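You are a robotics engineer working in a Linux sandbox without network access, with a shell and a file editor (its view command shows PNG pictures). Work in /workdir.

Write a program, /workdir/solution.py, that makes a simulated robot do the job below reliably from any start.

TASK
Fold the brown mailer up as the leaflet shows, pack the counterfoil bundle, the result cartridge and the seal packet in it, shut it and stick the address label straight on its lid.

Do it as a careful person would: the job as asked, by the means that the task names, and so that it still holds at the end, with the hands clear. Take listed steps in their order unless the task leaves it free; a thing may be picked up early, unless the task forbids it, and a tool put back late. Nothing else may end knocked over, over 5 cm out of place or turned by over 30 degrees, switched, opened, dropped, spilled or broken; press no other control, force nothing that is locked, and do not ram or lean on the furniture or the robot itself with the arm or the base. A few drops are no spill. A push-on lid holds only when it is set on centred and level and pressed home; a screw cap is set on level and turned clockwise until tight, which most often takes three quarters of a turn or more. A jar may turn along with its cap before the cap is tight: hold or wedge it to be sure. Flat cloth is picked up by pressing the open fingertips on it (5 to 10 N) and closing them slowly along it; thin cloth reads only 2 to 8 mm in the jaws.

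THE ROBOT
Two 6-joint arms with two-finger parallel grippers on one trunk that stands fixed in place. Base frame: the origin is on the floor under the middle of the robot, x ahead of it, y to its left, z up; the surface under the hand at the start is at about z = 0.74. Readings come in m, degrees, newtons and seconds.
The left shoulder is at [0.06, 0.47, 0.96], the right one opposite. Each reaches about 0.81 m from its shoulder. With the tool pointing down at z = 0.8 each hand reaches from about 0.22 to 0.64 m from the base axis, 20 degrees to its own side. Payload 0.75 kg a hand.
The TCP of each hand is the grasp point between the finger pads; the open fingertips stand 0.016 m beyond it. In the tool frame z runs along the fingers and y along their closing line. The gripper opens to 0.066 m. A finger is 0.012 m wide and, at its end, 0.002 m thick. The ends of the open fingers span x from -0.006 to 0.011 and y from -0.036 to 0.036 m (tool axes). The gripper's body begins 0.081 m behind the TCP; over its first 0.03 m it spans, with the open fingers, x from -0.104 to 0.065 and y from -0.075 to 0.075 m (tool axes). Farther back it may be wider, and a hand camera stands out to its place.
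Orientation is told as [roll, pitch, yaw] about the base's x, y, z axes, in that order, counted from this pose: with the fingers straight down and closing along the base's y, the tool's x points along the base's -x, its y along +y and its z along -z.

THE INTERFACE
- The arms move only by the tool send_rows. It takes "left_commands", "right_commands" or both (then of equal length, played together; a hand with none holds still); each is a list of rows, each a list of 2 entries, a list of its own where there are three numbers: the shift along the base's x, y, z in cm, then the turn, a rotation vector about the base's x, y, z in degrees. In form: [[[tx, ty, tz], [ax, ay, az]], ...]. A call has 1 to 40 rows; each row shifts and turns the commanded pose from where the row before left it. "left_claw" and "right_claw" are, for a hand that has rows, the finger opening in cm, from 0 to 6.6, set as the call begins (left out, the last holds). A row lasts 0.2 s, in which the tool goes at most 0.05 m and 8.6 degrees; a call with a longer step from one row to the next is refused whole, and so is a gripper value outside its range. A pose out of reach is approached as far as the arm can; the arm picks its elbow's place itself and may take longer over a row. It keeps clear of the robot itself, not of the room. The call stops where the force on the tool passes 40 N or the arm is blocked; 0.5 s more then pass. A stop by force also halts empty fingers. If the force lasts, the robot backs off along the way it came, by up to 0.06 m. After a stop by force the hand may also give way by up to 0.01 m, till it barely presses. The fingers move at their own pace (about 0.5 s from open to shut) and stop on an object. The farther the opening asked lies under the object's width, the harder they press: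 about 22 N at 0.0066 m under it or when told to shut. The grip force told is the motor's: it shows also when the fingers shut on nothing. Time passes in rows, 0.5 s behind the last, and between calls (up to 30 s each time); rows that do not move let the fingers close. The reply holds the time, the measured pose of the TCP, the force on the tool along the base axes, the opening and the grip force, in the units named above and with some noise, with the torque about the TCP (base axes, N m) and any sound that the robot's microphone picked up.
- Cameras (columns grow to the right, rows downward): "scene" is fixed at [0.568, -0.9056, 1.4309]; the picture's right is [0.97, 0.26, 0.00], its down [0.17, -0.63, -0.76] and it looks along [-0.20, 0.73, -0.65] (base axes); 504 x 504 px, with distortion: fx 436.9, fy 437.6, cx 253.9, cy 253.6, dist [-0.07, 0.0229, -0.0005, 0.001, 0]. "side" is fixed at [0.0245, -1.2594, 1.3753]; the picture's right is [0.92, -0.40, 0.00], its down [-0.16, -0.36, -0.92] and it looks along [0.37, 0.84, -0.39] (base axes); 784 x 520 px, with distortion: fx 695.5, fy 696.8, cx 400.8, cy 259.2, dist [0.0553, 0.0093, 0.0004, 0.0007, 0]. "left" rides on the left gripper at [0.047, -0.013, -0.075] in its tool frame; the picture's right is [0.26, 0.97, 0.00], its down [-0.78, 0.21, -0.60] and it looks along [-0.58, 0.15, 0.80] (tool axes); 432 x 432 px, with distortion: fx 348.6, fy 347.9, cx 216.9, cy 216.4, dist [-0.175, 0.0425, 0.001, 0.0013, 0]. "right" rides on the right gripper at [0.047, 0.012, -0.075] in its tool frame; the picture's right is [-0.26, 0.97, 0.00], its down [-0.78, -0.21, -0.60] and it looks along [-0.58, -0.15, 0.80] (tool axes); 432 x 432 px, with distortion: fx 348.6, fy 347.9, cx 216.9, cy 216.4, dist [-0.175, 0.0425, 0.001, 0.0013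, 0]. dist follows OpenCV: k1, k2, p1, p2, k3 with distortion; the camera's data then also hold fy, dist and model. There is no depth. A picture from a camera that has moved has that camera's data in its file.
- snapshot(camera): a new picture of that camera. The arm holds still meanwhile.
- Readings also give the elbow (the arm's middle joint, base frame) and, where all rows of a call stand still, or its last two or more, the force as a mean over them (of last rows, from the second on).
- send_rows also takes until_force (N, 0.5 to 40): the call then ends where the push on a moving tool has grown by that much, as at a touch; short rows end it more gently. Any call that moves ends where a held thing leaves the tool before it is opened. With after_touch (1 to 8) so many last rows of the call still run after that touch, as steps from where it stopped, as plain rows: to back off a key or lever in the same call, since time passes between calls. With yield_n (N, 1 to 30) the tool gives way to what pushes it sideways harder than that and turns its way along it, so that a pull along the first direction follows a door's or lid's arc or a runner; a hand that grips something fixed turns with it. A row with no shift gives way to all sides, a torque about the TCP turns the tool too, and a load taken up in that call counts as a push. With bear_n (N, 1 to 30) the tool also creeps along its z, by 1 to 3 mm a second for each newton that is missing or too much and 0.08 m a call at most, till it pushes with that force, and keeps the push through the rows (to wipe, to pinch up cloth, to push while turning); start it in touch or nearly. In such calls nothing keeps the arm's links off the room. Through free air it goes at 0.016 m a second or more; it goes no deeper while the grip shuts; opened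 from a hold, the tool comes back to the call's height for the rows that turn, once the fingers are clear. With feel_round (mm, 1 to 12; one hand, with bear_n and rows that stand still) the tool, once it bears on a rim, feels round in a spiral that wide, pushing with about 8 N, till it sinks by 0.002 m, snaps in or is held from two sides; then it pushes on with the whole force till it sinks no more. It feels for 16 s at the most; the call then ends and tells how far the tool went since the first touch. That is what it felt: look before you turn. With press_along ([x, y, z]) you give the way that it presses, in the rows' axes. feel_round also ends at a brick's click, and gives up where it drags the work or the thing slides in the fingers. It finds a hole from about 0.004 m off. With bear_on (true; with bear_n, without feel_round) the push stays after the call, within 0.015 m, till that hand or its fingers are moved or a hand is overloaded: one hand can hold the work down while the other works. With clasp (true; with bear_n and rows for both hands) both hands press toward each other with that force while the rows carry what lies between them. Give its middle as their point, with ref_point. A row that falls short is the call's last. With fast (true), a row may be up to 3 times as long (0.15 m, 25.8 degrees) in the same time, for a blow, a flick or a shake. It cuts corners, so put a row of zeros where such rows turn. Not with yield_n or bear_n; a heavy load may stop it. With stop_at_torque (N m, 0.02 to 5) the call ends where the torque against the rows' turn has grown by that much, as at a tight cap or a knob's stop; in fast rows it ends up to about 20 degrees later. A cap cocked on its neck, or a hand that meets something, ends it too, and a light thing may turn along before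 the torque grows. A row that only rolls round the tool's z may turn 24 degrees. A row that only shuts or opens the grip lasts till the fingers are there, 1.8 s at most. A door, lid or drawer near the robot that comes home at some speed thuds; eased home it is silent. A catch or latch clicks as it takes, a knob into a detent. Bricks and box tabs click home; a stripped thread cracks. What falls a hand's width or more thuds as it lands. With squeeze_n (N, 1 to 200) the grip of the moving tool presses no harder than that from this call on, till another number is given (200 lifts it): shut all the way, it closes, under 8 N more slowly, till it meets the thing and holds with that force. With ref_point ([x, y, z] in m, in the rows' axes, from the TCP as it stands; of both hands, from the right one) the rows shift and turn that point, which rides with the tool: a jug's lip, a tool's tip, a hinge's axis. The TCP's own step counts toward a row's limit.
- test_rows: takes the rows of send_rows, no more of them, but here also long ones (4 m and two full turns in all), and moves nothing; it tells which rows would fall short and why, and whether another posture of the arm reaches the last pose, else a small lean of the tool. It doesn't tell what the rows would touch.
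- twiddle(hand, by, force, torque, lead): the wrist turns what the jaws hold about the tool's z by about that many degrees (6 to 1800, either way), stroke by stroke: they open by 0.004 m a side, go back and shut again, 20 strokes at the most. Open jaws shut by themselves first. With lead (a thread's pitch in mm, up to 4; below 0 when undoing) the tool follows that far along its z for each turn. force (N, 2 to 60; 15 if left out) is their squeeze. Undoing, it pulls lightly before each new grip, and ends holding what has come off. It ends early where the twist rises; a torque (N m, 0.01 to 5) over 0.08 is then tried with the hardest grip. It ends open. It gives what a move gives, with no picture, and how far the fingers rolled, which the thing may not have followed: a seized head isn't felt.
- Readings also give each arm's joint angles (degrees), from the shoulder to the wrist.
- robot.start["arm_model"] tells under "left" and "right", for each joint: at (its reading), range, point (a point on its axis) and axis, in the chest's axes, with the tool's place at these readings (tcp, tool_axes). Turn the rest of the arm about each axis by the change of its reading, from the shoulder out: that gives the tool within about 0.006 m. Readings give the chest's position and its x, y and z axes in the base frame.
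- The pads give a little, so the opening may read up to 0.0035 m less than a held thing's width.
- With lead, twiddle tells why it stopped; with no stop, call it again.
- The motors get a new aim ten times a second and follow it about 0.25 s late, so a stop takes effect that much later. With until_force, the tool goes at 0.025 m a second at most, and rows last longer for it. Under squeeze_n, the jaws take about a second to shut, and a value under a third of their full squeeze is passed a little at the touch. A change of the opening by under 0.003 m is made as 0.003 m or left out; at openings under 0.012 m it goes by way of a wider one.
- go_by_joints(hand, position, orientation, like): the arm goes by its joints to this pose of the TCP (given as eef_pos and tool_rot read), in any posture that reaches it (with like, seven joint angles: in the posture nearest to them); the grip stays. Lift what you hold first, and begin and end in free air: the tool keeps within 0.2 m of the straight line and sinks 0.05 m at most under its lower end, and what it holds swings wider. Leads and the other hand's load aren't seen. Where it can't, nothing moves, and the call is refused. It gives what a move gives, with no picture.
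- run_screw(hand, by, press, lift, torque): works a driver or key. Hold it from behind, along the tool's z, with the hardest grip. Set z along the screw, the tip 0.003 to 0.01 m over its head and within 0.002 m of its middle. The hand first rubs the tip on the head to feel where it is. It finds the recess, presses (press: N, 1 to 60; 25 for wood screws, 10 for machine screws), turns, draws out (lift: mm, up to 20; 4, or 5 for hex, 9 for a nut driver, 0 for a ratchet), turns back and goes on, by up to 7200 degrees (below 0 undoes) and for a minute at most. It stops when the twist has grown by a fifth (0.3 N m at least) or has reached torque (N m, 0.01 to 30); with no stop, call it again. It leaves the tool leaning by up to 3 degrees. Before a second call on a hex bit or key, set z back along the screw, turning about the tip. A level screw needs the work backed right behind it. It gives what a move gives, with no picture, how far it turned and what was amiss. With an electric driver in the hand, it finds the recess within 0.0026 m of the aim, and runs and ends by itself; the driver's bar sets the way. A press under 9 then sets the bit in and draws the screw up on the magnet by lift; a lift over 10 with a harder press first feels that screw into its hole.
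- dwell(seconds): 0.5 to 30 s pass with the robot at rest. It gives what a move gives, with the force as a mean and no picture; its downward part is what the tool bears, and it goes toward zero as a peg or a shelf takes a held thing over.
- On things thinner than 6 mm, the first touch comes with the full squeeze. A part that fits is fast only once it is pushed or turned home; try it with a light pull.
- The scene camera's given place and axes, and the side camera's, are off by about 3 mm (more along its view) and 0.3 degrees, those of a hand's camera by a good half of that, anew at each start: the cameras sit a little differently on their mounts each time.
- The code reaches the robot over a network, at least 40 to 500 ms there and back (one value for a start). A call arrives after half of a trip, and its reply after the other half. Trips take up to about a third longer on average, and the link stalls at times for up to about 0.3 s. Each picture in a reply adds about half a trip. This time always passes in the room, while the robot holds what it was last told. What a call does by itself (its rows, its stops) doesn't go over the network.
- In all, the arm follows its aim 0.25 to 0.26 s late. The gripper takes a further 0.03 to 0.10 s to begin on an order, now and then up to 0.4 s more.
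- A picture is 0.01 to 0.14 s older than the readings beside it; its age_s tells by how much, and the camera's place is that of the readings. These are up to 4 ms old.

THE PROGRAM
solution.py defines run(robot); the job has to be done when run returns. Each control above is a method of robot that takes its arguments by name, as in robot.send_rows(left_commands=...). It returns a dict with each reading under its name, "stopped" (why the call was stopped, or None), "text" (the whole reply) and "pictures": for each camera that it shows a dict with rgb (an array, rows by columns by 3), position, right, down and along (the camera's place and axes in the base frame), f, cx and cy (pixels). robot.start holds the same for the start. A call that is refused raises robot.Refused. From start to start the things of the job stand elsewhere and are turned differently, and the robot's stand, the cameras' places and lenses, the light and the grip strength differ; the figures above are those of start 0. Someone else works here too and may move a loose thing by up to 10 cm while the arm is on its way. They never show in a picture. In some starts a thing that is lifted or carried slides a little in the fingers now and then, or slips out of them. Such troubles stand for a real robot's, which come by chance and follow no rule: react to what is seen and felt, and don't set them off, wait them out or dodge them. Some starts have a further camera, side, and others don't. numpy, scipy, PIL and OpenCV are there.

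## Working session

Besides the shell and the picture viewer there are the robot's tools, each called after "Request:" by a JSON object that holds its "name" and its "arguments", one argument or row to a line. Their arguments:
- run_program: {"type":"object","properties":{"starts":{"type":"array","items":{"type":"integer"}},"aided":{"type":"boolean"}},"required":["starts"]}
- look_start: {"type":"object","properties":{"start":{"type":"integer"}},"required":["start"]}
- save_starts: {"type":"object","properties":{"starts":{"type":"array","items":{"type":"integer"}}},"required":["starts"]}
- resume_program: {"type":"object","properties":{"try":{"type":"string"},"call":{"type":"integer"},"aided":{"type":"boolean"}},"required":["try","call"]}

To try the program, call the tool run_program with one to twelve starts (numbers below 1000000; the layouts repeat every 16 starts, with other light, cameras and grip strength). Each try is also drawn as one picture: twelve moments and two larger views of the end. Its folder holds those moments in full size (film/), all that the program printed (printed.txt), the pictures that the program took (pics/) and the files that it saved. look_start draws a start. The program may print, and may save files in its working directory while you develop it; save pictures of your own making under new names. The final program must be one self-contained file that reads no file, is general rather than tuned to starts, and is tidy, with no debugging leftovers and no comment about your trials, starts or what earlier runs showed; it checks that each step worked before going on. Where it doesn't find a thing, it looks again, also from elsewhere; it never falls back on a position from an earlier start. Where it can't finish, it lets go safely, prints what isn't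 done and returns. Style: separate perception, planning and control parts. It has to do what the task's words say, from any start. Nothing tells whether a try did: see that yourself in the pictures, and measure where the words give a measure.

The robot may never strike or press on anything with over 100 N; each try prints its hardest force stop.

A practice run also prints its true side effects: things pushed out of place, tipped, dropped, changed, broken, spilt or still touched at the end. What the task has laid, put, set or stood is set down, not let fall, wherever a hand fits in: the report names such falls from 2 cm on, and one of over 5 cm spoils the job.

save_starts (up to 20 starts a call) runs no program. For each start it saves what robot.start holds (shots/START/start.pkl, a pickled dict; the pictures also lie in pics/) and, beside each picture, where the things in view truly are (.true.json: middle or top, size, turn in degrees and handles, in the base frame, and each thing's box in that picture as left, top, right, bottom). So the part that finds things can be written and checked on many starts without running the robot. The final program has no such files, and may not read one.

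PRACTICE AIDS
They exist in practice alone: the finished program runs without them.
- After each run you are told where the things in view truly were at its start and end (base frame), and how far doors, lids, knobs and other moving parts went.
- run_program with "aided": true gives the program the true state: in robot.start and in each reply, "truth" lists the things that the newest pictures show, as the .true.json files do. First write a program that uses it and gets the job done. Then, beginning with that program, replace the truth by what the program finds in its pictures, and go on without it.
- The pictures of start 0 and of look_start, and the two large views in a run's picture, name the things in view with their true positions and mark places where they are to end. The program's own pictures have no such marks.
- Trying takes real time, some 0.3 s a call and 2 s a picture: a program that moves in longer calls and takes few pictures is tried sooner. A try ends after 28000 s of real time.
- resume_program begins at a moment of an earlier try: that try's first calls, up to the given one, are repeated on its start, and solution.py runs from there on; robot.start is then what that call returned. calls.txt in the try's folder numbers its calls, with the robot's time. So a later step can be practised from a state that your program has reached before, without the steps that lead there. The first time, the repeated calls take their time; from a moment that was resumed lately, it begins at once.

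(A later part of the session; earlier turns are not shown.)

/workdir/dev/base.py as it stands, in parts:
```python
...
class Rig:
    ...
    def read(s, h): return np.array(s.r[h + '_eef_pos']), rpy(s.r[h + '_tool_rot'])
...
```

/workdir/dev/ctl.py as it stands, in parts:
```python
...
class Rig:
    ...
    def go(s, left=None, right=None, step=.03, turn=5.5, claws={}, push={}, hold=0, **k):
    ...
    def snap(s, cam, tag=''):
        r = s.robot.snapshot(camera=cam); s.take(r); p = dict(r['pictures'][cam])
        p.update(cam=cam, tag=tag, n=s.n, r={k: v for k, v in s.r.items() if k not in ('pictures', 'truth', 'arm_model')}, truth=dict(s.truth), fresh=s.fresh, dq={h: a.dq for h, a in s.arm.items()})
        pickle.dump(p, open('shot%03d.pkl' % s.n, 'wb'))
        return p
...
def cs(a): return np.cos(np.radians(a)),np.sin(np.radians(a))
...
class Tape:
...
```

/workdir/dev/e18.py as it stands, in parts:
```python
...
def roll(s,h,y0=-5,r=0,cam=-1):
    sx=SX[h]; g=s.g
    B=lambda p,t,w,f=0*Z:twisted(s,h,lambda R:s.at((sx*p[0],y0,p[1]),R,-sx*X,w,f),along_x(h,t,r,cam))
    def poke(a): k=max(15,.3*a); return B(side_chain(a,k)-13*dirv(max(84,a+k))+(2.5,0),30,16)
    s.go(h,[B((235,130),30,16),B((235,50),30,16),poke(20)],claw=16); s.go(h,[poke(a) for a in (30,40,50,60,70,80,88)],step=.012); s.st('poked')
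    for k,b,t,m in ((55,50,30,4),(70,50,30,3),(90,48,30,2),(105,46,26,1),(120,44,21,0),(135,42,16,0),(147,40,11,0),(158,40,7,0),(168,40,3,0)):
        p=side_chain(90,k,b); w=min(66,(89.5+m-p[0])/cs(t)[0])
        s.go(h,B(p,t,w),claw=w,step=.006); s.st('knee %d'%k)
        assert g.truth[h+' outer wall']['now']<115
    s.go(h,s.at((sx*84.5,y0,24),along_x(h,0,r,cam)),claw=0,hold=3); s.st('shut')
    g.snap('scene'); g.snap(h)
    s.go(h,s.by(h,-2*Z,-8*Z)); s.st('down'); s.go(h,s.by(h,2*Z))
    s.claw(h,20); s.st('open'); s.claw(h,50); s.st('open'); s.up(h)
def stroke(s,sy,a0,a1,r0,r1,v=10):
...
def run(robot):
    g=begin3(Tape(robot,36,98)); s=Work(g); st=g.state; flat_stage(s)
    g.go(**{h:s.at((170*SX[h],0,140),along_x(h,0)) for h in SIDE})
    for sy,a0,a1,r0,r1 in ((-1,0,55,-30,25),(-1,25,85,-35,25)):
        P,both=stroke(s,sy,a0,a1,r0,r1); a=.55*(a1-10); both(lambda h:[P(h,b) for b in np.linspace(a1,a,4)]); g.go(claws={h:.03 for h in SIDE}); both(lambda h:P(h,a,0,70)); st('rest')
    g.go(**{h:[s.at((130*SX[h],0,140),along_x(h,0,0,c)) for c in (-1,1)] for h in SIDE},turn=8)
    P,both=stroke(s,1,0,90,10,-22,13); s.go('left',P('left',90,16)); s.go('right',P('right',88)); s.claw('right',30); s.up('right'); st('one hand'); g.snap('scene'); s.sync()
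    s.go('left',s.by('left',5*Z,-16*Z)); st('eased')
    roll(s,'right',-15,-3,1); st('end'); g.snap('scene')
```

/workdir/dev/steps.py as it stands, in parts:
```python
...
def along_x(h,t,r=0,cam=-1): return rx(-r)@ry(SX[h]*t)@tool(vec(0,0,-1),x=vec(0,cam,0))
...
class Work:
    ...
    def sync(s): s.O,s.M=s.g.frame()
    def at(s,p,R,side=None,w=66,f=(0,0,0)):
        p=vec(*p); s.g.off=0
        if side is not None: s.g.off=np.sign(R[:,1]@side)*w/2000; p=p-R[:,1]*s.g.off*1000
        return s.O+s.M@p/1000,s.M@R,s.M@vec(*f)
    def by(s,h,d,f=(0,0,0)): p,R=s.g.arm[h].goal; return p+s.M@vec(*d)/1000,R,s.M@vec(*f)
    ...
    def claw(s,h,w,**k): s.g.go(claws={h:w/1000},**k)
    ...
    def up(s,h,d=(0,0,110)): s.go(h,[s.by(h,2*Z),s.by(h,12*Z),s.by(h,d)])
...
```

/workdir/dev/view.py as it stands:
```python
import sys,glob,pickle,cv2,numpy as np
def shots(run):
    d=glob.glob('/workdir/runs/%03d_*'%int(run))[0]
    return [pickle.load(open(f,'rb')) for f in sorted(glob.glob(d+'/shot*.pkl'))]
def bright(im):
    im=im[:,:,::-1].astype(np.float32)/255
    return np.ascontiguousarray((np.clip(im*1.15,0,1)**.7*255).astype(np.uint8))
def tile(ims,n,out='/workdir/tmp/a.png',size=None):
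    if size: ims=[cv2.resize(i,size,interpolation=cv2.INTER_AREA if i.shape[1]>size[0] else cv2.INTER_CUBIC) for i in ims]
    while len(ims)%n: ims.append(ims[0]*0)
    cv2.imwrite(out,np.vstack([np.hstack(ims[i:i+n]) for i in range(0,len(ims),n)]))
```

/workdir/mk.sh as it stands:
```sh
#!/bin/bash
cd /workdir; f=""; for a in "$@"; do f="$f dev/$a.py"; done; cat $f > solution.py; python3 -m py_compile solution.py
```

```bash
cd /workdir && python3 - <<'E'
exec(open('dev/view.py').read())
S=shots(37); print([(s['n'],s['cam']) for s in S])
a=bright(S[-1]['rgb'])[200:360,60:220]; b=bright(S[-2]['rgb'])
tile([a,b],2,size=(640,640))
for k,t in S[-2]['truth'].items():
    if 'right' in k or k=='brown mailer': print(k,{a:b for a,b in t.items() if a not in('name','box')})
print(S[-2]['r']['text'])
E
```

```text
[(11, 'scene'), (41, 'scene'), (68, 'scene'), (98, 'scene'), (112, 'scene'), (113, 'right'), (119, 'scene')]
brown mailer {'centre': [0.382, 0.002, 0.741], 'size': [0.176, 0.103, 0.003], 'yaw': -87.0, 'tilt': 0, 'foot_top_z': [0.74, 0.743]}
right front ear {'centre': [0.329, -0.087, 0.779], 'handles': [[0.343, -0.086, 0.789]], 'moves': 'turns', 'axis': [-0.72, -0.04, 0.69], 'pivot': [0.312, -0.087, 0.764], 'now': 88.8, 'shut_open': [90.0, 0.0]}
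right outer wall {'centre': [0.387, -0.087, 0.774], 'moves': 'turns', 'axis': [-1.0, -0.06, 0.0], 'pivot': [0.387, -0.087, 0.741], 'now': 89.1, 'shut_open': [90.0, 0.0]}
right wall top {'centre': [0.387, -0.084, 0.806], 'moves': 'turns', 'axis': [-1.0, -0.06, 0.0], 'pivot': [0.387, -0.088, 0.806], 'now': 96.3, 'shut_open': [90.0, 0.0]}
right inner wall {'centre': [0.386, -0.071, 0.776], 'handles': [[0.386, -0.063, 0.753]], 'moves': 'turns', 'axis': [-1.0, -0.06, 0.0], 'pivot': [0.387, -0.081, 0.806], 'now': 65.7, 'shut_open': [90.0, 0.0]}
right back ear {'centre': [0.415, -0.082, 0.772], 'handles': [[0.399, -0.083, 0.768]], 'moves': 'turns', 'axis': [0.02, 0.0, -1.0], 'pivot': [0.438, -0.08, 0.775], 'now': 89.4, 'shut_open': [90.0, 0.0]}
right lid wing {'centre': [0.437, -0.096, 0.856], 'handles': [[0.439, -0.12, 0.866]], 'moves': 'turns', 'axis': [0.03, 0.0, -1.0], 'pivot': [0.436, -0.072, 0.855], 'now': -1.5, 'shut_open': [90.0, 0.0]}
time: 231.0
left_eef_pos: [0.3808, 0.0924, 0.7597]
left_tool_rot: [-3.5, 20.3, 179.0]
left_contact_force: [2.8, -3.2, 0.2]
left_mean force: [2.46, -4.25, 0.17]
left_torque: [-0.08, 0.02, -0.01]
left_grip_width: 0.0021
left_grasp_force: 22.7
left_joint angles: [57.1, 40.7, 0.0, 91.5, -28.3, 42.6, -103.2]
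left_elbow: [0.191, 0.268, 1.1489]
right_eef_pos: [0.3628, -0.0781, 0.7914]
right_tool_rot: [-4.2, 2.1, 178.0]
right_contact_force: [-3.9, -1.8, 7.3]
right_mean force: [-2.31, -0.89, 7.45]
right_torque: [0.64, -0.16, 0.09]
right_grip_width: 0.0196
right_grasp_force: 22.8
right_joint angles: [52.0, 38.0, 0.0, 86.4, 1.0, 51.0, -126.7]
right_elbow: [0.203, -0.2879, 1.16]
right joints allow a turn about the tool's z of: [300.0, -50.0]
chest position: [0.0001, 0.0001, 0.9599]
chest axes: [[1.0, 0.0, 0.0001], [0.0, 1.0, -0.0001], [-0.0001, 0.0001, 1.0]]
```

View /workdir/tmp/a.png

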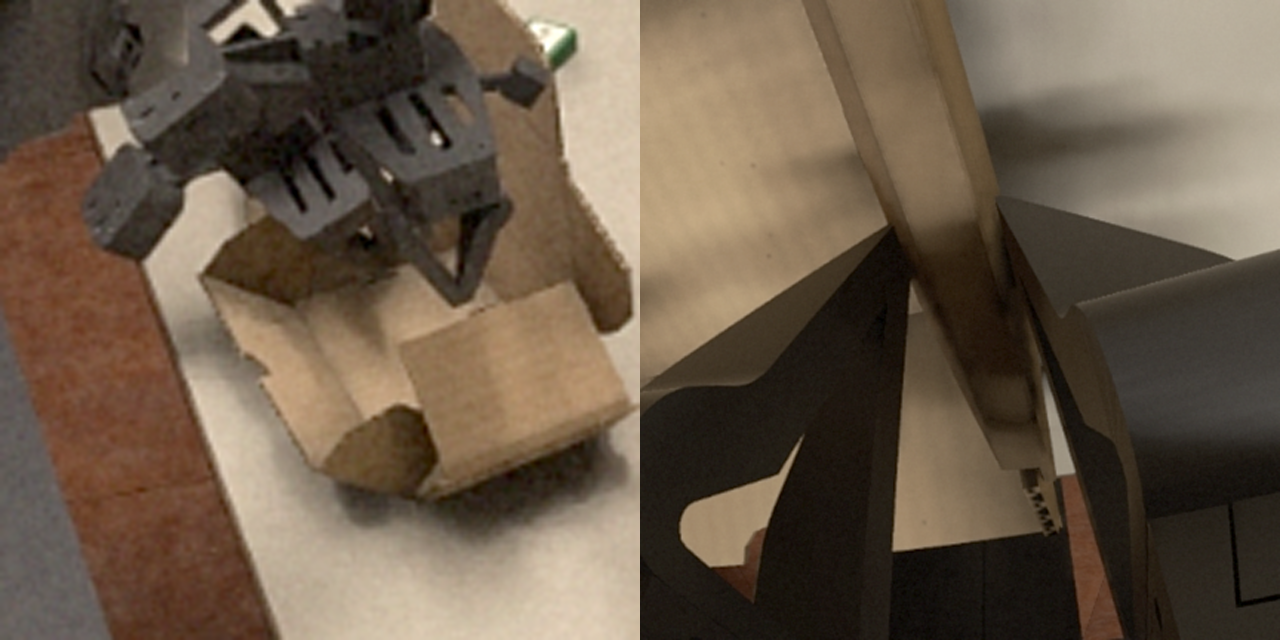

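```bash
cd /workdir && python3 - <<'E'
s=open('/workdir/dev/e18.py').read()
s=s.replace("Tape(robot,36,98)","Tape(robot,37,109)").replace(",(168,40,3,0))",")")
s=s.replace("""    s.go(h,s.at((sx*84.5,y0,24),along_x(h,0,r,cam)),claw=0,hold=3); s.st('shut')
    g.snap('scene'); g.snap(h)
    s.go(h,s.by(h,-2*Z,-8*Z)); s.st('down'); s.go(h,s.by(h,2*Z))
""","""    R=along_x(h,0,r,cam)
    s.go(h,s.at((sx*76,y0,22),R),claw=29,step=.005); s.st('low')
    s.go(h,s.at((sx*73,y0,9),R),claw=35,step=.005); s.st('low')
    s.go(h,s.at((sx*78,y0,9),R),claw=0,hold=3); s.st('shut')
    s.go(h,s.at((sx*84.5,y0,11),R),hold=3); s.st('shut')
    g.snap('scene'); g.snap(h)
""")
open('/workdir/dev/e18.py','w').write(s)
E
./mk.sh kin ctl steps e18
```

```text
(no output)
```

Request:
{"name": "resume_program", "arguments": {
  "try": "037_start3",
  "call": 109,
  "aided": true
}}

```text
start 3: the program ran to its end; ended at 238 s after 10 calls; force stops 0; side effects: returns box left back ear is still touched; picture: runs/038_start3/film.png
truly, at the start (base frame, m): brown mailer middle [0.337, -0.001, 0.741], turned -89.0 degrees; counterfoil bundle middle [0.413, 0.277, 0.748], turned 15.0 degrees; brown mailer inside top [0.341, -0.001, 0.743], turned -89.0 degrees; result cartridge middle [0.472, 0.382, 0.748], turned -10.0 degrees; seal packet middle [0.528, 0.241, 0.748], turned 38.0 degrees; address label middle [0.43, -0.353, 0.815], turned -99.0 degrees; brown mailer left inner wall middle [0.334, 0.191, 0.741], turned to -0.0 degrees (shut 90.0, open 0.0); brown mailer right front ear middle [0.255, -0.11, 0.741], turned to -0.0 degrees (shut 90.0, open 0.0); brown mailer front wall middle [0.253, -0.002, 0.741], turned to -0.0 degrees (shut 90.0, open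 0.0); brown mailer right outer wall middle [0.338, -0.122, 0.741], turned to -0.0 degrees (shut 90.0, open 0.0); brown mailer left wall top middle [0.335, 0.156, 0.741], turned to -0.0 degrees (shut 90.0, open 0.0); brown mailer right wall top middle [0.338, -0.158, 0.741], turned to -0.0 degrees (shut 90.0, open 0.0); brown mailer right inner wall middle [0.339, -0.193, 0.741], turned to -0.0 degrees (shut 90.0, open 0.0); brown mailer right back ear middle [0.42, -0.108, 0.741], turned to 0.0 degrees (shut 90.0, open 0.0); brown mailer left outer wall middle [0.335, 0.12, 0.741], turned to -0.0 degrees (shut 90.0, open 0.0); brown mailer left back ear middle [0.418, 0.107, 0.741], turned to 0.0 degrees (shut 90.0, open 0.0)
truly, at the end (base frame, m): brown mailer middle [0.38, -0.001, 0.741], turned -86.0 degrees; counterfoil bundle middle [0.409, 0.283, 0.748], turned 18.0 degrees; brown mailer inside top [0.384, -0.001, 0.743], turned -86.0 degrees; result cartridge middle [0.472, 0.382, 0.748], turned -10.0 degrees; seal packet middle [0.528, 0.241, 0.748], turned 38.0 degrees; address label middle [0.43, -0.353, 0.815], turned -99.0 degrees; brown mailer left back ear middle [0.403, 0.087, 0.772], turned to 86.6 degrees (shut 90.0, open 0.0); brown mailer left outer wall middle [0.373, 0.118, 0.752], turned to 19.3 degrees (shut 90.0, open 0.0); brown mailer left front ear middle [0.317, 0.081, 0.779], turned to 88.8 degrees (shut 90.0, open 0.0); brown mailer left wall top middle [0.371, 0.151, 0.765], turned to 10.5 degrees (shut 90.0, open 0.0); brown mailer right inner wall middle [0.386, -0.097, 0.806], turned to 60.6 degrees (shut 90.0, open 0.0); brown mailer right lid wing middle [0.436, -0.099, 0.856], turned to -1.5 degrees (shut 90.0, open 0.0);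 brown mailer right wall top middle [0.388, -0.129, 0.795], turned to 55.1 degrees (shut 90.0, open 0.0); brown mailer left inner wall middle [0.369, 0.181, 0.784], turned to 3.0 degrees (shut 90.0, open 0.0); brown mailer back wall middle [0.431, 0.002, 0.774], turned to 91.1 degrees (shut 90.0, open 0.0); brown mailer right front ear middle [0.327, -0.09, 0.779], turned to 88.8 degrees (shut 90.0, open 0.0)
truly, parts that move: brown mailer left inner wall turns from 90 (shut) to 0 (open) degrees: -0 at the start, -0 to 3 on the way, 3 at the end; brown mailer right front ear turns from 90 (shut) to 0 (open) degrees: -0 at the start, -0 to 89.7 on the way, 88.8 at the end; brown mailer front wall turns from 90 (shut) to 0 (open) degrees: -0 at the start, -0 to 44.1 on the way, 43.7 at the end; brown mailer right outer wall turns from 90 (shut) to 0 (open) degrees: -0 at the start, -0 to 90.2 on the way, 88.7 at the end; brown mailer left wall top turns from 90 (shut) to 0 (open) degrees: -0 at the start, -0 to 10.5 on the way, 10.5 at the end; brown mailer right wall top turns from 90 (shut) to 0 (open) degrees: -0 at the start, -0 to 98.6 on the way, 55.1 at the end; brown mailer right inner wall turns from 90 (shut) to 0 (open) degrees: -0 at the start, -0 to 110.6 on the way, 60.6 at the end; brown mailer right back ear turns from 90 (shut) to 0 (open) degrees: 0 at the start, 0 to 89.7 on the way, 89.4 at the end
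```

```bash
cd /workdir && ./lg
```

```text
109 knee 158 |R 67,-18,34 e-3,-1,2 F3,-3,3 w23 | fw=44 rfe=89 riw=61 rwt=99
110 low |R 79,-20,23 e-2,-2,1 F4,-4,3 w29 | rwt=98
111 low |R 77,-19,10 e-2,-1,1 F3,-3,4 w36 | riw=62
112 shut |R 85,-19,10 e-1,0,1 F-6,5,-3 w8 | rbe=90 rfe=90 riw=110 row=90 rwt=70 fw=45 box=383,4,742,-87
113 shut |R 84,-19,11 e-3,-4,0 F-8,5,-5 w8 | lbe=87 riw=111 box=379,-1,742,-87
116 open |R 85,-19,11 e-2,-3,0 F-7,4,-4 w21 | rfe=89 riw=104 rwt=71 fw=43 bw=92 box=380,-1,741,-87
117 open |R 86,-18,12 e-1,-1,1 F-6,4,-4 w50 | rbe=89 riw=93 row=89 rwt=69
118 end |R 87,-20,123 e0,-2,2 F-2,0,-3 w50 | bw=91 riw=61 rwt=55 fw=45 box=380,-1,741,-86
```

```bash
cd /workdir && python3 - <<'E'
s=open('/workdir/dev/e18.py').read()
s=s.replace("Tape(robot,37,109)","Tape(robot,38,113)")
s=s.replace("""    g.snap('scene'); g.snap(h)
""","""    for f in (8,16,24,32):
        s.go(h,s.by(h,0*Z,-f*Z),hold=2); s.st('down %d'%f)
    s.claw(h,11); s.st('eased')
    s.go(h,s.by(h,0*Z))
    g.snap('scene'); g.snap(h)
""")
open('/workdir/dev/e18.py','w').write(s)
E
./mk.sh kin ctl steps e18
```

```text
(no output)
```

Request:
{"name": "resume_program", "arguments": {
  "try": "038_start3",
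  "call": 113,
  "aided": true
}}

```text
start 3: the program ran to its end; ended at 248 s after 12 calls; force stops 0; side effects: returns box left back ear is still touched; returns box left side is still touched; picture: runs/039_start3/film.png
truly, at the start (base frame, m): brown mailer middle [0.337, -0.001, 0.741], turned -89.0 degrees; counterfoil bundle middle [0.413, 0.277, 0.748], turned 15.0 degrees; brown mailer inside top [0.341, -0.001, 0.743], turned -89.0 degrees; result cartridge middle [0.472, 0.382, 0.748], turned -10.0 degrees; seal packet middle [0.528, 0.241, 0.748], turned 38.0 degrees; address label middle [0.43, -0.353, 0.815], turned -99.0 degrees; brown mailer left inner wall middle [0.334, 0.191, 0.741], turned to -0.0 degrees (shut 90.0, open 0.0); brown mailer right front ear middle [0.255, -0.11, 0.741], turned to -0.0 degrees (shut 90.0, open 0.0); brown mailer front wall middle [0.253, -0.002, 0.741], turned to -0.0 degrees (shut 90.0, open 0.0); brown mailer right outer wall middle [0.338, -0.122, 0.741], turned to -0.0 degrees (shut 90.0, open 0.0); brown mailer left wall top middle [0.335, 0.156, 0.741], turned to -0.0 degrees (shut 90.0, open 0.0); brown mailer right wall top middle [0.338, -0.158, 0.741], turned to -0.0 degrees (shut 90.0, open 0.0); brown mailer right inner wall middle [0.339, -0.193, 0.741], turned to -0.0 degrees (shut 90.0, open 0.0); brown mailer right back ear middle [0.42, -0.108, 0.741], turned to 0.0 degrees (shut 90.0, open 0.0); brown mailer left outer wall middle [0.335, 0.12, 0.741], turned to -0.0 degrees (shut 90.0, open 0.0); brown mailer left back ear middle [0.418, 0.107, 0.741], turned to 0.0 degrees (shut 90.0, open 0.0)
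truly, at the end (base frame, m): brown mailer middle [0.381, -0.004, 0.741], turned -85.0 degrees; counterfoil bundle middle [0.409, 0.283, 0.748], turned 18.0 degrees; brown mailer inside top [0.385, -0.004, 0.743], turned -85.0 degrees; result cartridge middle [0.472, 0.382, 0.748], turned -10.0 degrees; seal packet middle [0.528, 0.241, 0.748], turned 38.0 degrees; address label middle [0.43, -0.353, 0.815], turned -99.0 degrees; brown mailer left back ear middle [0.402, 0.085, 0.772], turned to 84.9 degrees (shut 90.0, open 0.0); brown mailer left outer wall middle [0.371, 0.115, 0.751], turned to 17.8 degrees (shut 90.0, open 0.0); brown mailer left front ear middle [0.315, 0.076, 0.779], turned to 87.5 degrees (shut 90.0, open 0.0); brown mailer left wall top middle [0.368, 0.148, 0.763], turned to 10.5 degrees (shut 90.0, open 0.0); brown mailer right wall top middle [0.388, -0.089, 0.807], turned to 77.2 degrees (shut 90.0, open 0.0); brown mailer right lid wing middle [0.439, -0.101, 0.856], turned to -1.5 degrees (shut 90.0, open 0.0); brown mailer left inner wall middle [0.365, 0.178, 0.781], turned to 3.0 degrees (shut 90.0, open 0.0); brown mailer back wall middle [0.432, 0.0, 0.774], turned to 90.7 degrees (shut 90.0, open 0.0); brown mailer right inner wall middle [0.387, -0.086, 0.776], turned to 102.0 degrees (shut 90.0, open 0.0); brown mailer right front ear middle [0.33, -0.094, 0.779], turned to 89.3 degrees (shut 90.0, open 0.0)
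truly, parts that move: brown mailer left inner wall turns from 90 (shut) to 0 (open) degrees: -0 at the start, -0 to 3 on the way, 3 at the end; brown mailer right front ear turns from 90 (shut) to 0 (open) degrees: -0 at the start, -0 to 89.5 on the way, 89.3 at the end; brown mailer front wall turns from 90 (shut) to 0 (open) degrees: -0 at the start, -0 to 43.7 on the way, 43.6 at the end; brown mailer right outer wall turns from 90 (shut) to 0 (open) degrees: -0 at the start, -0 to 90 on the way, 89.7 at the end; brown mailer left wall top turns from 90 (shut) to 0 (open) degrees: -0 at the start, -0 to 10.5 on the way, 10.5 at the end; brown mailer right wall top turns from 90 (shut) to 0 (open) degrees: -0 at the start, -0 to 98.6 on the way, 77.2 at the end; brown mailer right inner wall turns from 90 (shut) to 0 (open) degrees: -0 at the start, -0 to 110.6 on the way, 102 at the end; brown mailer right back ear turns from 90 (shut) to 0 (open) degrees: 0 at the start, 0 to 0 on the way, 0 at the end
```

```bash
cd /workdir && ./lg
```

```text
113 shut |R 84,-19,11 e-3,-4,0 F-8,5,-5 w8 | lbe=87 riw=111 bw=90 fw=44 box=379,-1,742,-87
114 down 8 |R 85,-20,10 e-2,-5,-1 F-5,3,0 w8 | riw=110 bw=91
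115 down 16 |R 84,-20,10 e-2,-5,-1 F-7,4,6 w8 | lbe=86 box=379,-2,742,-87
116 down 24 |R 84,-20,10 e-2,-5,-1 F-7,5,11 w8 | box=379,-2,741,-87
117 down 32 |R 84,-20,10 e-2,-5,-1 F-9,5,16 w8 | riw=109 rwt=71 box=379,-2,742,-87
118 eased |R 86,-23,3 e2,-9,-8 F-6,3,14 w13 | low=18 rfe=89 riw=105 rwt=75 box=378,-4,741,-87
122 open |R 85,-21,9 e3,-2,-2 F-1,0,-4 w20 | lbe=85 lfe=88 riw=102 rwt=77 box=380,-5,741,-85
123 open |R 85,-20,9 e3,-2,-2 F-2,2,-4 w51 | 
124 end |R 84,-20,123 e1,0,2 F0,1,-3 w51 | fw=43 box=381,-4,741,-85
```

```bash
cd /workdir && python3 - <<'E'
s=open('/workdir/dev/e18.py').read()
s=s.replace("Tape(robot,38,113)","Tape(robot,39,125)")
s+="""    s.sync(); h='right'; R=along_x(h,0,-3,1)
    s.go(h,[s.at((83.5,-17,110),R),s.at((83.5,-17,76),R)],claw=0); st('over')
    for f in (3,8,14,20,26,32):
        s.go(h,s.at((83.5,-17,68),R,f=-f*Z),step=.003,hold=2); st('top %d'%f)
    s.up(h,(0,-30,40)); st('off'); g.snap('scene')
    s.go('left',s.by('left',0*Z)); s.claw('left',16); st('open'); s.up('left',(0,-30,110)); st('free'); g.snap('scene')
"""
open('/workdir/dev/e18.py','w').write(s)
E
./mk.sh kin ctl steps e18
```

```text
(no output)
```

Request:
{"name": "resume_program", "arguments": {
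  "try": "039_start3",
  "call": 125,
  "aided": true
}}

```text
start 3: the program ran to its end; ended at 258 s after 8 calls; force stops 1, the hardest at 43 N; side effects: returns box left back ear is still touched; returns box right roll is still touched; picture: runs/040_start3/film.png
truly, at the start (base frame, m): brown mailer middle [0.337, -0.001, 0.741], turned -89.0 degrees; counterfoil bundle middle [0.413, 0.277, 0.748], turned 15.0 degrees; brown mailer inside top [0.341, -0.001, 0.743], turned -89.0 degrees; result cartridge middle [0.472, 0.382, 0.748], turned -10.0 degrees; seal packet middle [0.528, 0.241, 0.748], turned 38.0 degrees; address label middle [0.43, -0.353, 0.815], turned -99.0 degrees; brown mailer left inner wall middle [0.334, 0.191, 0.741], turned to -0.0 degrees (shut 90.0, open 0.0); brown mailer right front ear middle [0.255, -0.11, 0.741], turned to -0.0 degrees (shut 90.0, open 0.0); brown mailer front wall middle [0.253, -0.002, 0.741], turned to -0.0 degrees (shut 90.0, open 0.0); brown mailer right outer wall middle [0.338, -0.122, 0.741], turned to -0.0 degrees (shut 90.0, open 0.0); brown mailer left wall top middle [0.335, 0.156, 0.741], turned to -0.0 degrees (shut 90.0, open 0.0); brown mailer right wall top middle [0.338, -0.158, 0.741], turned to -0.0 degrees (shut 90.0, open 0.0); brown mailer right inner wall middle [0.339, -0.193, 0.741], turned to -0.0 degrees (shut 90.0, open 0.0); brown mailer right back ear middle [0.42, -0.108, 0.741], turned to 0.0 degrees (shut 90.0, open 0.0); brown mailer left outer wall middle [0.335, 0.12, 0.741], turned to -0.0 degrees (shut 90.0, open 0.0); brown mailer left back ear middle [0.418, 0.107, 0.741], turned to 0.0 degrees (shut 90.0, open 0.0)
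truly, at the end (base frame, m): brown mailer middle [0.381, -0.004, 0.741], turned -85.0 degrees; counterfoil bundle middle [0.409, 0.283, 0.748], turned 18.0 degrees; brown mailer inside top [0.385, -0.004, 0.743], turned -85.0 degrees; result cartridge middle [0.472, 0.382, 0.748], turned -10.0 degrees; seal packet middle [0.528, 0.241, 0.748], turned 38.0 degrees; address label middle [0.43, -0.353, 0.815], turned -99.0 degrees; brown mailer right wall top middle [0.388, -0.089, 0.806], turned to 93.9 degrees (shut 90.0, open 0.0); brown mailer left back ear middle [0.402, 0.085, 0.772], turned to 85.6 degrees (shut 90.0, open 0.0); brown mailer left outer wall middle [0.371, 0.115, 0.751], turned to 17.6 degrees (shut 90.0, open 0.0); brown mailer right inner wall middle [0.388, -0.085, 0.774], turned to 85.5 degrees (shut 90.0, open 0.0); brown mailer right outer wall middle [0.388, -0.092, 0.774], turned to 89.6 degrees (shut 90.0, open 0.0); brown mailer right front ear middle [0.33, -0.094, 0.779], turned to 89.2 degrees (shut 90.0, open 0.0); brown mailer left front ear middle [0.315, 0.077, 0.779], turned to 87.3 degrees (shut 90.0, open 0.0); brown mailer left wall top middle [0.368, 0.149, 0.763], turned to 10.5 degrees (shut 90.0, open 0.0); brown mailer right lid wing middle [0.44, -0.1, 0.856], turned to -1.4 degrees (shut 90.0, open 0.0); brown mailer left inner wall middle [0.365, 0.179, 0.781], turned to 3.0 degrees (shut 90.0, open 0.0)
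truly, parts that move: brown mailer left inner wall turns from 90 (shut) to 0 (open) degrees: -0 at the start, -0 to 3 on the way, 3 at the end; brown mailer right front ear turns from 90 (shut) to 0 (open) degrees: -0 at the start, -0 to 89.9 on the way, 89.2 at the end; brown mailer front wall turns from 90 (shut) to 0 (open) degrees: -0 at the start, -0 to 43.7 on the way, 43.6 at the end; brown mailer right outer wall turns from 90 (shut) to 0 (open) degrees: -0 at the start, -0 to 90.3 on the way, 89.6 at the end; brown mailer left wall top turns from 90 (shut) to 0 (open) degrees: -0 at the start, -0 to 10.5 on the way, 10.5 at the end; brown mailer right wall top turns from 90 (shut) to 0 (open) degrees: -0 at the start, -0 to 98.6 on the way, 93.9 at the end; brown mailer right inner wall turns from 90 (shut) to 0 (open) degrees: -0 at the start, -0 to 110.6 on the way, 85.5 at the end; brown mailer right back ear turns from 90 (shut) to 0 (open) degrees: 0 at the start, 0 to 0 on the way, 0 at the end
```

```bash
cd /workdir && ./lg
```

```text
126 over |R 85,-18,75 e2,-1,-1 F0,0,2 w0 | 
   !! 127 ['heard: click']
127 top 3 |R 85,-18,69 e2,-1,1 F2,-3,10 w0 | riw=99 rwt=80 box=381,-4,742,-85
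128 top 8 |R 84,-18,68 e1,-1,0 F1,-2,15 w0 | rfe=90 riw=93 rwt=87
129 top 14 |R 84,-18,68 e1,-1,0 F-2,1,20 w0 | riw=87 rwt=93
130 top 20 |R 84,-18,68 e0,-1,0 F-1,0,27 w0 | lfe=87 riw=85 rwt=94
131 top 26 |R 84,-18,68 e1,-1,0 F-3,3,32 w0 | 
   !! 132 ['stopped in row 4 (right hand): the force on the tool passed its limit at 43 N (the readings are from after the stop); the commanded pose is now the measured one']
132 stopped |R 85,-17,69 e0,0,0 F-3,2,39 w0 | lbe=86 rfe=89 riw=86 rlw=-1 box=381,-4,741,-85
is None else {h:claw/1000},**k)
                                    ~~~~~~^^^^^^^^^^^^^^^^^^^^^^^^^^^^^^^^^^^^^^^^^^^^^^^^^^^^^^^^^^^^
  File "solution.py", line 138, in go
    s.state('stopped'); s.snap('scene'); raise RuntimeError(s.r['stopped'])
                                         ^^^^^^^^^^^^^^^^^^^^^^^^^^^^^^^^^^
RuntimeError: stopped in row 4 (right hand): the force on the tool passed its limit at 43 N (the readings are from after the stop); the commanded pose is now the measured one
```

```bash
cd /workdir
python3 - <<'E'
s=open('/workdir/dev/e18.py').read()
s=s.replace("Tape(robot,39,125)","Tape(robot,40,128)").replace("(3,8,14,20,26,32)","(3,8)")
s+="""    s.sync(); h='left'
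    def P(a,f=0,up=0,u=40,v=12):
        c,n=cs(a); return s.at((-85,-(51.5+v*c-u*n),1.5+v*n+u*c+up),along_x(h,0,np.interp(a,(44,90),(-28,-8)),1),f=-f*Z)
    s.go(h,[P(44,0,60),P(44)],claw=24); s.claw(h,0); st('pinched')
    for a,f in ((48,8),(52,14),(58,18),(66,18),(76,18),(88,14)):
        s.go(h,P(a,f),step=.003,turn=3); st(a)
    g.snap('scene'); s.go(h,P(88)); s.claw(h,16); st('open'); s.up('left',(0,-30,110)); st('free'); g.snap('scene')
"""
open('/workdir/dev/e18.py','w').write(s)
E
./mk.sh kin ctl steps e18
```

```text
(no output)
```

Request:
{"name": "resume_program", "arguments": {
  "try": "040_start3",
  "call": 128,
  "aided": true
}}

```text
start 3: the program ran to its end; ended at 273 s after 19 calls; force stops 0; side effects: none; picture: runs/041_start3/film.png
truly, at the start (base frame, m): brown mailer middle [0.337, -0.001, 0.741], turned -89.0 degrees; counterfoil bundle middle [0.413, 0.277, 0.748], turned 15.0 degrees; brown mailer inside top [0.341, -0.001, 0.743], turned -89.0 degrees; result cartridge middle [0.472, 0.382, 0.748], turned -10.0 degrees; seal packet middle [0.528, 0.241, 0.748], turned 38.0 degrees; address label middle [0.43, -0.353, 0.815], turned -99.0 degrees; brown mailer left inner wall middle [0.334, 0.191, 0.741], turned to -0.0 degrees (shut 90.0, open 0.0); brown mailer right front ear middle [0.255, -0.11, 0.741], turned to -0.0 degrees (shut 90.0, open 0.0); brown mailer front wall middle [0.253, -0.002, 0.741], turned to -0.0 degrees (shut 90.0, open 0.0); brown mailer right outer wall middle [0.338, -0.122, 0.741], turned to -0.0 degrees (shut 90.0, open 0.0); brown mailer left wall top middle [0.335, 0.156, 0.741], turned to -0.0 degrees (shut 90.0, open 0.0); brown mailer right wall top middle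 [0.338, -0.158, 0.741], turned to -0.0 degrees (shut 90.0, open 0.0); brown mailer right inner wall middle [0.339, -0.193, 0.741], turned to -0.0 degrees (shut 90.0, open 0.0); brown mailer right back ear middle [0.42, -0.108, 0.741], turned to 0.0 degrees (shut 90.0, open 0.0); brown mailer left outer wall middle [0.335, 0.12, 0.741], turned to -0.0 degrees (shut 90.0, open 0.0); brown mailer left back ear middle [0.418, 0.107, 0.741], turned to 0.0 degrees (shut 90.0, open 0.0)
truly, at the end (base frame, m): brown mailer middle [0.404, -0.005, 0.741], turned -82.0 degrees; counterfoil bundle middle [0.409, 0.283, 0.748], turned 18.0 degrees; brown mailer inside top [0.408, -0.005, 0.743], turned -82.0 degrees; result cartridge middle [0.472, 0.382, 0.748], turned -10.0 degrees; seal packet middle [0.528, 0.241, 0.748], turned 38.0 degrees; address label middle [0.43, -0.353, 0.815], turned -99.0 degrees; brown mailer right front ear middle [0.36, -0.098, 0.779], turned to 89.2 degrees (shut 90.0, open 0.0); brown mailer right wall top middle [0.417, -0.089, 0.807], turned to 86.9 degrees (shut 90.0, open 0.0); brown mailer left front ear middle [0.335, 0.071, 0.779], turned to 88.4 degrees (shut 90.0, open 0.0); brown mailer left lid wing middle [0.441, 0.102, 0.856], turned to 0.9 degrees (shut 90.0, open 0.0); brown mailer right inner wall middle [0.416, -0.086, 0.775], turned to 92.5 degrees (shut 90.0, open 0.0); brown mailer right outer wall middle [0.417, -0.093, 0.774], turned to 89.6 degrees (shut 90.0, open 0.0); brown mailer front wall middle [0.331, -0.016, 0.764], turned to 44.5 degrees (shut 90.0, open 0.0); brown mailer right lid wing middle [0.471, -0.097, 0.856], turned to -1.4 degrees (shut 90.0, open 0.0); brown mailer left back ear middle [0.421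, 0.084, 0.773], turned to 86.5 degrees (shut 90.0, open 0.0); brown mailer left wall top middle [0.382, 0.146, 0.764], turned to 10.3 degrees (shut 90.0, open 0.0)
truly, parts that move: brown mailer left inner wall turns from 90 (shut) to 0 (open) degrees: -0 at the start, -0 to 3 on the way, 2.8 at the end; brown mailer right front ear turns from 90 (shut) to 0 (open) degrees: -0 at the start, -0 to 89.9 on the way, 89.2 at the end; brown mailer front wall turns from 90 (shut) to 0 (open) degrees: -0 at the start, -0 to 44.8 on the way, 44.5 at the end; brown mailer right outer wall turns from 90 (shut) to 0 (open) degrees: -0 at the start, -0 to 90.3 on the way, 89.6 at the end; brown mailer left wall top turns from 90 (shut) to 0 (open) degrees: -0 at the start, -0 to 10.5 on the way, 10.3 at the end; brown mailer right wall top turns from 90 (shut) to 0 (open) degrees: -0 at the start, -0 to 86.9 on the way, 86.9 at the end; brown mailer right inner wall turns from 90 (shut) to 0 (open) degrees: -0 at the start, -0 to 102 on the way, 92.5 at the end; brown mailer right back ear turns from 90 (shut) to 0 (open) degrees: 0 at the start, 0 to 0 on the way, 0 at the end
```

```bash
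cd /workdir && ./lg
```

```text
128 top 8 |R 84,-18,68 e1,-1,0 F1,-2,15 w0 | rfe=90 riw=93 rwt=87
129 off |R 84,-48,109 e0,-1,1 F-5,4,-2 w0 | rfe=89 riw=92 fw=44 box=381,-4,741,-85
132 open |L -87,12,16 e-4,-6,-4 F2,1,-4 w16 | bw=90 lbe=86 box=388,-2,741,-86
133 free |L -83,-14,129 e-1,-2,0 F0,0,-4 w16 | rlw=-1 bw=89
136 pinched |L -85,-35,39 e0,-3,0 F1,0,2 w2 | lfe=91 box=388,-2,742,-86
137 48 |L -84,-34,38 e1,-4,1 F-5,-4,16 w2 | fw=45 lfe=92 box=388,-2,741,-86
138 52 |L -83,-34,38 e2,-7,3 F-7,-6,24 w2 | lfe=93
139 58 |L -82,-34,37 e3,-10,4 F-11,-9,30 w2 | lfe=95
140 66 |L -80,-35,35 e5,-14,6 F-13,-11,32 w3 | lfe=97 bw=90 box=389,-2,741,-86
141 76 |L -80,-34,30 e7,-15,7 F-11,-11,31 w3 | lfe=98 box=394,-3,741,-84
142 88 |L -80,-32,26 e8,-16,11 F-11,-10,30 w3 | lfe=99 bw=89 box=399,-3,742,-82
145 open |L -82,-33,26 e9,-12,11 F-2,-1,2 w16 | fw=44 lfe=89 low=19 box=404,-5,741,-82
146 free |L -94,-52,126 e-1,-1,1 F0,0,-3 w16 | lfe=88
```

```bash
cd /workdir; grep -l "fw=1[34]" runs/*/log.txt; for f in $(grep -l "fw=1[34][0-9]" runs/*/log.txt); do echo $f; grep -B4 -A4 "fw=1[34][0-9]" $f | cut -c1-170; done | head -60
```

```text
runs/024_start3/log.txt
runs/029_start3/log.txt
runs/024_start3/log.txt
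31 18 |L -67,-113,11 e-2,0,-2 F-2,-6,-5 w66 | fw=10 lbe=1 lfe=1 lwt=1 rwt=1 box=383,-57,742,-88
32 40 |L -67,-110,29 e-1,-7,-5 F-2,-7,-5 w66 | bw=4 fw=18 low=1 row=1 box=385,-57,745,-88 tilt=4
33 70 |L -65,-93,49 e3,-13,-3 F-6,-8,2 w66 | bw=0 fw=50 box=389,-59,742,-88 tilt=0
34 85 |L -62,-78,54 e5,-14,-1 F-8,-8,1 w66 | fw=65 box=389,-59,741,-88
35 top |L -60,-16,26 e9,-10,19 F-19,-16,28 w66 | fw=146 lfe=-20 low=0 rfe=-20 row=0 box=389,-60,741,-88
37 rest |L -68,-96,98 e0,-1,-2 F1,1,-4 w66 | fw=74 lfe=-11 rfe=-11
41 ear back |L -121,-58,14 e-1,0,0 F6,4,-3 w66 | liw=1
42 ear back |L -122,-64,14 e-2,2,0 F5,5,-3 w66 | fw=68 lfe=-15 box=389,-60,742,-88
43 off |L -123,-30,99 e-3,0,-1 F1,0,-3 w66 | lfe=-11 box=389,-60,741,-88
```

```bash
cd /workdir && cat dev/flatfit.py; cat tmp/jfit.py; ls tmp | head -80; python3 - <<'E'
import pickle
r=pickle.load(open('/workdir/shots/3/start.pkl','rb'))
print(r.keys()); print({k:v for k,v in r['pictures']['left'].items() if k!='rgb'})
E
```

```text
import sys; sys.path.insert(0,'/workdir/dev')
from base import *
from view import *
from scipy.optimize import least_squares
from scipy.ndimage import map_coordinates, gaussian_filter1d
HALF=np.array([(0,277),(55,277),(64,274.5),(70.5,268),(73,259),(73,217),(77,216),(78,209.5),(133,190),(133,162),(126,150),(117,139),(105,129.5),(92,123),(80,120),(85,114),(106,114),(133,98),(133,58),(129,54),(133,51.5),(155,51.5),(156,48),(223.5,46),(223.5,-46),(156,-48),(155,-51.5),(133,-51.5),(129,-54),(133,-58),(133,-98),(106,-114),(85,-114),(85,-116.5),(11,-116.5),(8,-109),(0,-106)])/1000
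OUT=np.vstack([HALF,HALF[::-1]*[-1,1]])
def samples(poly,ds=.004):
    P=[];N=[]
    for a,b in zip(poly,np.roll(poly,-1,0)):
        L=np.linalg.norm(b-a)
        if L<.007: continue
        t=(b-a)/L; n=int(L/ds)
        for k in range(n): P.append(a+t*L*(k+.5)/n); N.append([-t[1],t[0]])
    return np.array(P),np.array(N)
def fit(p,M,yaw,z=.743):
    P,N=samples(OUT); Rm=rz(yaw)
    P=np.c_[P,P[:,0]*0]@Rm.T+[M[0],M[1],z]; N=np.c_[N,N[:,0]*0]@Rm.T
    im=cv2.GaussianBlur(p['rgb'].astype(np.float32),(0,0),.8)
    ch=im[...,0]-im[...,2]; lum=im.mean(2)
    c,R=cam_pose(p)
    for W in (36,24,12,6,4):
        d=(P-c)@R; ok=(d[:,2]>.02)&(np.hypot(d[:,0],d[:,1])<1.05*d[:,2])
        u=proj_cam(p,d); T=np.cross(N,[0,0,1]); t=proj_cam(p,(P+T*1e-4-c)@R)-u; n=np.c_[t[:,1],-t[:,0]]; n/=np.linalg.norm(n,axis=1)[:,None]
        n*=np.sign(((proj_cam(p,(P+N*1e-4-c)@R)-u)*n).sum(1))[:,None]
        H,Wd=lum.shape
        ok&=(u[:,0]>3)&(u[:,0]<Wd-4)&(u[:,1]>3)&(u[:,1]<H-4)
        k=np.arange(-W-4,W+4.01,.5); q=u[ok,None]+n[ok,None]*k[None,:,None]
        v=map_coordinates(ch,[q[...,1],q[...,0]],order=1,mode='nearest'); l=map_coordinates(lum,[q[...,1],q[...,0]],order=1,mode='nearest')
        gr=-gaussian_filter1d(v,1.5,order=1,axis=1)
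        gr[np.roll(l,-8,1)<.45*np.roll(l,8,1)]*=.2
        gr[:,:8]=0; gr[:,-8:]=0
        j=gr.argmax(1); i=np.arange(len(j)); g=gr[i,j]; a,b=gr[i,j-1],gr[i,j+1]
        off=k[j]+.25*(a-b)/np.minimum(a+b-2*g,-1e-6); good=g>2.5
        tg=(u[ok]+n[ok]*off[:,None])[good]; nn=n[ok][good]; PP=P[ok][good]
        def res(x): return ((proj_cam(p,(PP-c-x[:3]*.001)@(from_rv(x[3:])@R))-tg)*nn).sum(1)
        r=least_squares(res,np.zeros(6),loss='cauchy',f_scale=W/8)
        c=c+r.x[:3]*.001; R=from_rv(r.x[3:])@R
    J=r.jac; sd=np.sqrt(np.diag(np.linalg.inv(J.T@J)))
    return c,R,np.median(abs(r.fun)),good.sum(),sd
if __name__=='__main__':
    S=[s for s in shots(5) if s['tag']=='cal']; m=S[0]['truth']['brown mailer']
    X,Y=np.meshgrid(np.arange(0,.235,.00025),np.arange(.28,-.12,-.00025)); acc=[];D=[]
    for s in S:
        c,R,e,n,sd=fit(s,m['centre'],m['yaw']); c0,C0=cam_pose(s); h=s['cam']
        p0=np.array(s['r'][h+'_eef_pos']); T0=rpy(s['r'][h+'_tool_rot']); dR=R@C0.T; p=c+dR@(p0-c0)
        print(h[0],'%.2f %3d'%(e,n),'dTCP',np.round((p-p0)*1000,1),'dR',np.round(rv(dR),1),'tool',np.round(T0.T@rv(dR),1),'sd %.1f'%sd[:3].max(),np.delete(s['r'][h+'_joint angles'],2).round())
        D.append((h,np.delete(s['r'][h+'_joint angles'],2),p0,T0,p,dR@T0,e,sd))
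        if e<.4:
          for sg in (1,-1):
            P=np.stack([X*sg,Y,X*0],-1)@rz(m['yaw']).T+[*m['centre'][:2],.743]; d=(P-c)@R; uv=proj_cam(s,d).astype(np.float32)
            im=cv2.remap(s['rgb'],uv[...,0],uv[...,1],cv2.INTER_CUBIC).astype(np.float32)
            w=(cv2.blur(im.mean(2),(25,25))>75)*(d[...,2]>.05)*(np.hypot(d[...,0],d[...,1])<d[...,2])/np.linalg.norm(d,axis=2)**6
            w=cv2.erode(w,np.ones((21,21)))
            if not acc: acc=[im*0,w*0]
            acc[0]+=im*w[...,None]; acc[1]+=w
    pickle.dump(D,open('/workdir/tmp/cal5.pkl','wb'))
    im=np.ascontiguousarray((acc[0]/(acc[1][...,None]+1e-9)).astype(np.uint8)[...,::-1])
    for x,y in HALF: cv2.circle(im,(int(x/.00025),int((.28-y)/.00025)),2,(0,0,255),-1)
    cv2.imwrite('/workdir/tmp/a.png',im)
import sys; sys.path.insert(0,'/workdir/dev')
from base import *
from scipy.optimize import least_squares
D=pickle.load(open('/workdir/tmp/cal5.pkl','rb'))
for h in SIDE:
    d=[x for x in D if x[0]==h and x[7][:3].max()<2.2]
    def res(x,pr=True):
        o=[]
        for _,q,p0,T0,p,T,e,sd in d:
            pp,R=fk(h,ik(h,p0,T0)+x[:6]); pp=pp+R@x[6:9]*.001
            o.append(np.r_[(pp-p)*1000,rv(R@T.T)*5])
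        return np.r_[np.ravel(o),x[:6]/3,x[6:]/1.5] if pr else np.array(o)
    r=least_squares(res,np.zeros(9)); print(h,r.x.round(2),res(r.x,False).std(0).round(2))
a.png
b.png
c36.py
cal5.pkl
fing.py
geo.py
jfit.py
kp.py
kp2.py
lay.py
mock
mont.py
q.py
rect.py
scene0.png
scene1.png
scene2.png
scene3.png
dict_keys(['stopped', 'text', 'time', 'left_eef_pos', 'left_tool_rot', 'left_contact_force', 'left_torque', 'left_grip_width', 'left_grasp_force', 'left_joint angles', 'left_elbow', 'right_eef_pos', 'right_tool_rot', 'right_contact_force', 'right_torque', 'right_grip_width', 'right_grasp_force', 'right_joint angles', 'right_elbow', 'chest position', 'chest axes', 'pictures', 'arm_model'])
{'position': array([0.3489, 0.2921, 1.1193]), 'right': array([-0.2531,  0.9674,  0.0116]), 'down': array([0.785 , 0.1983, 0.587 ]), 'along': array([ 0.5655,  0.1577, -0.8095]), 'f': 348.6, 'cx': 216.9, 'cy': 216.4, 'fy': 347.9, 'dist': array([-0.175 ,  0.0425,  0.001 ,  0.0013,  0.    ]), 'model': 'radial', 'age_s': 0.037}
```

```bash
cd /workdir && python3 - <<'E'
exec(open('dev/view.py').read())
ims=[]
for n in range(16):
    r=pickle.load(open('shots/%d/start.pkl'%n,'rb'))
    ims.append(np.ascontiguousarray(r['pictures']['scene']['rgb'][:,:,::-1]))
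tile(ims,4,size=(400,400))
E
```

```text
(no output)
```

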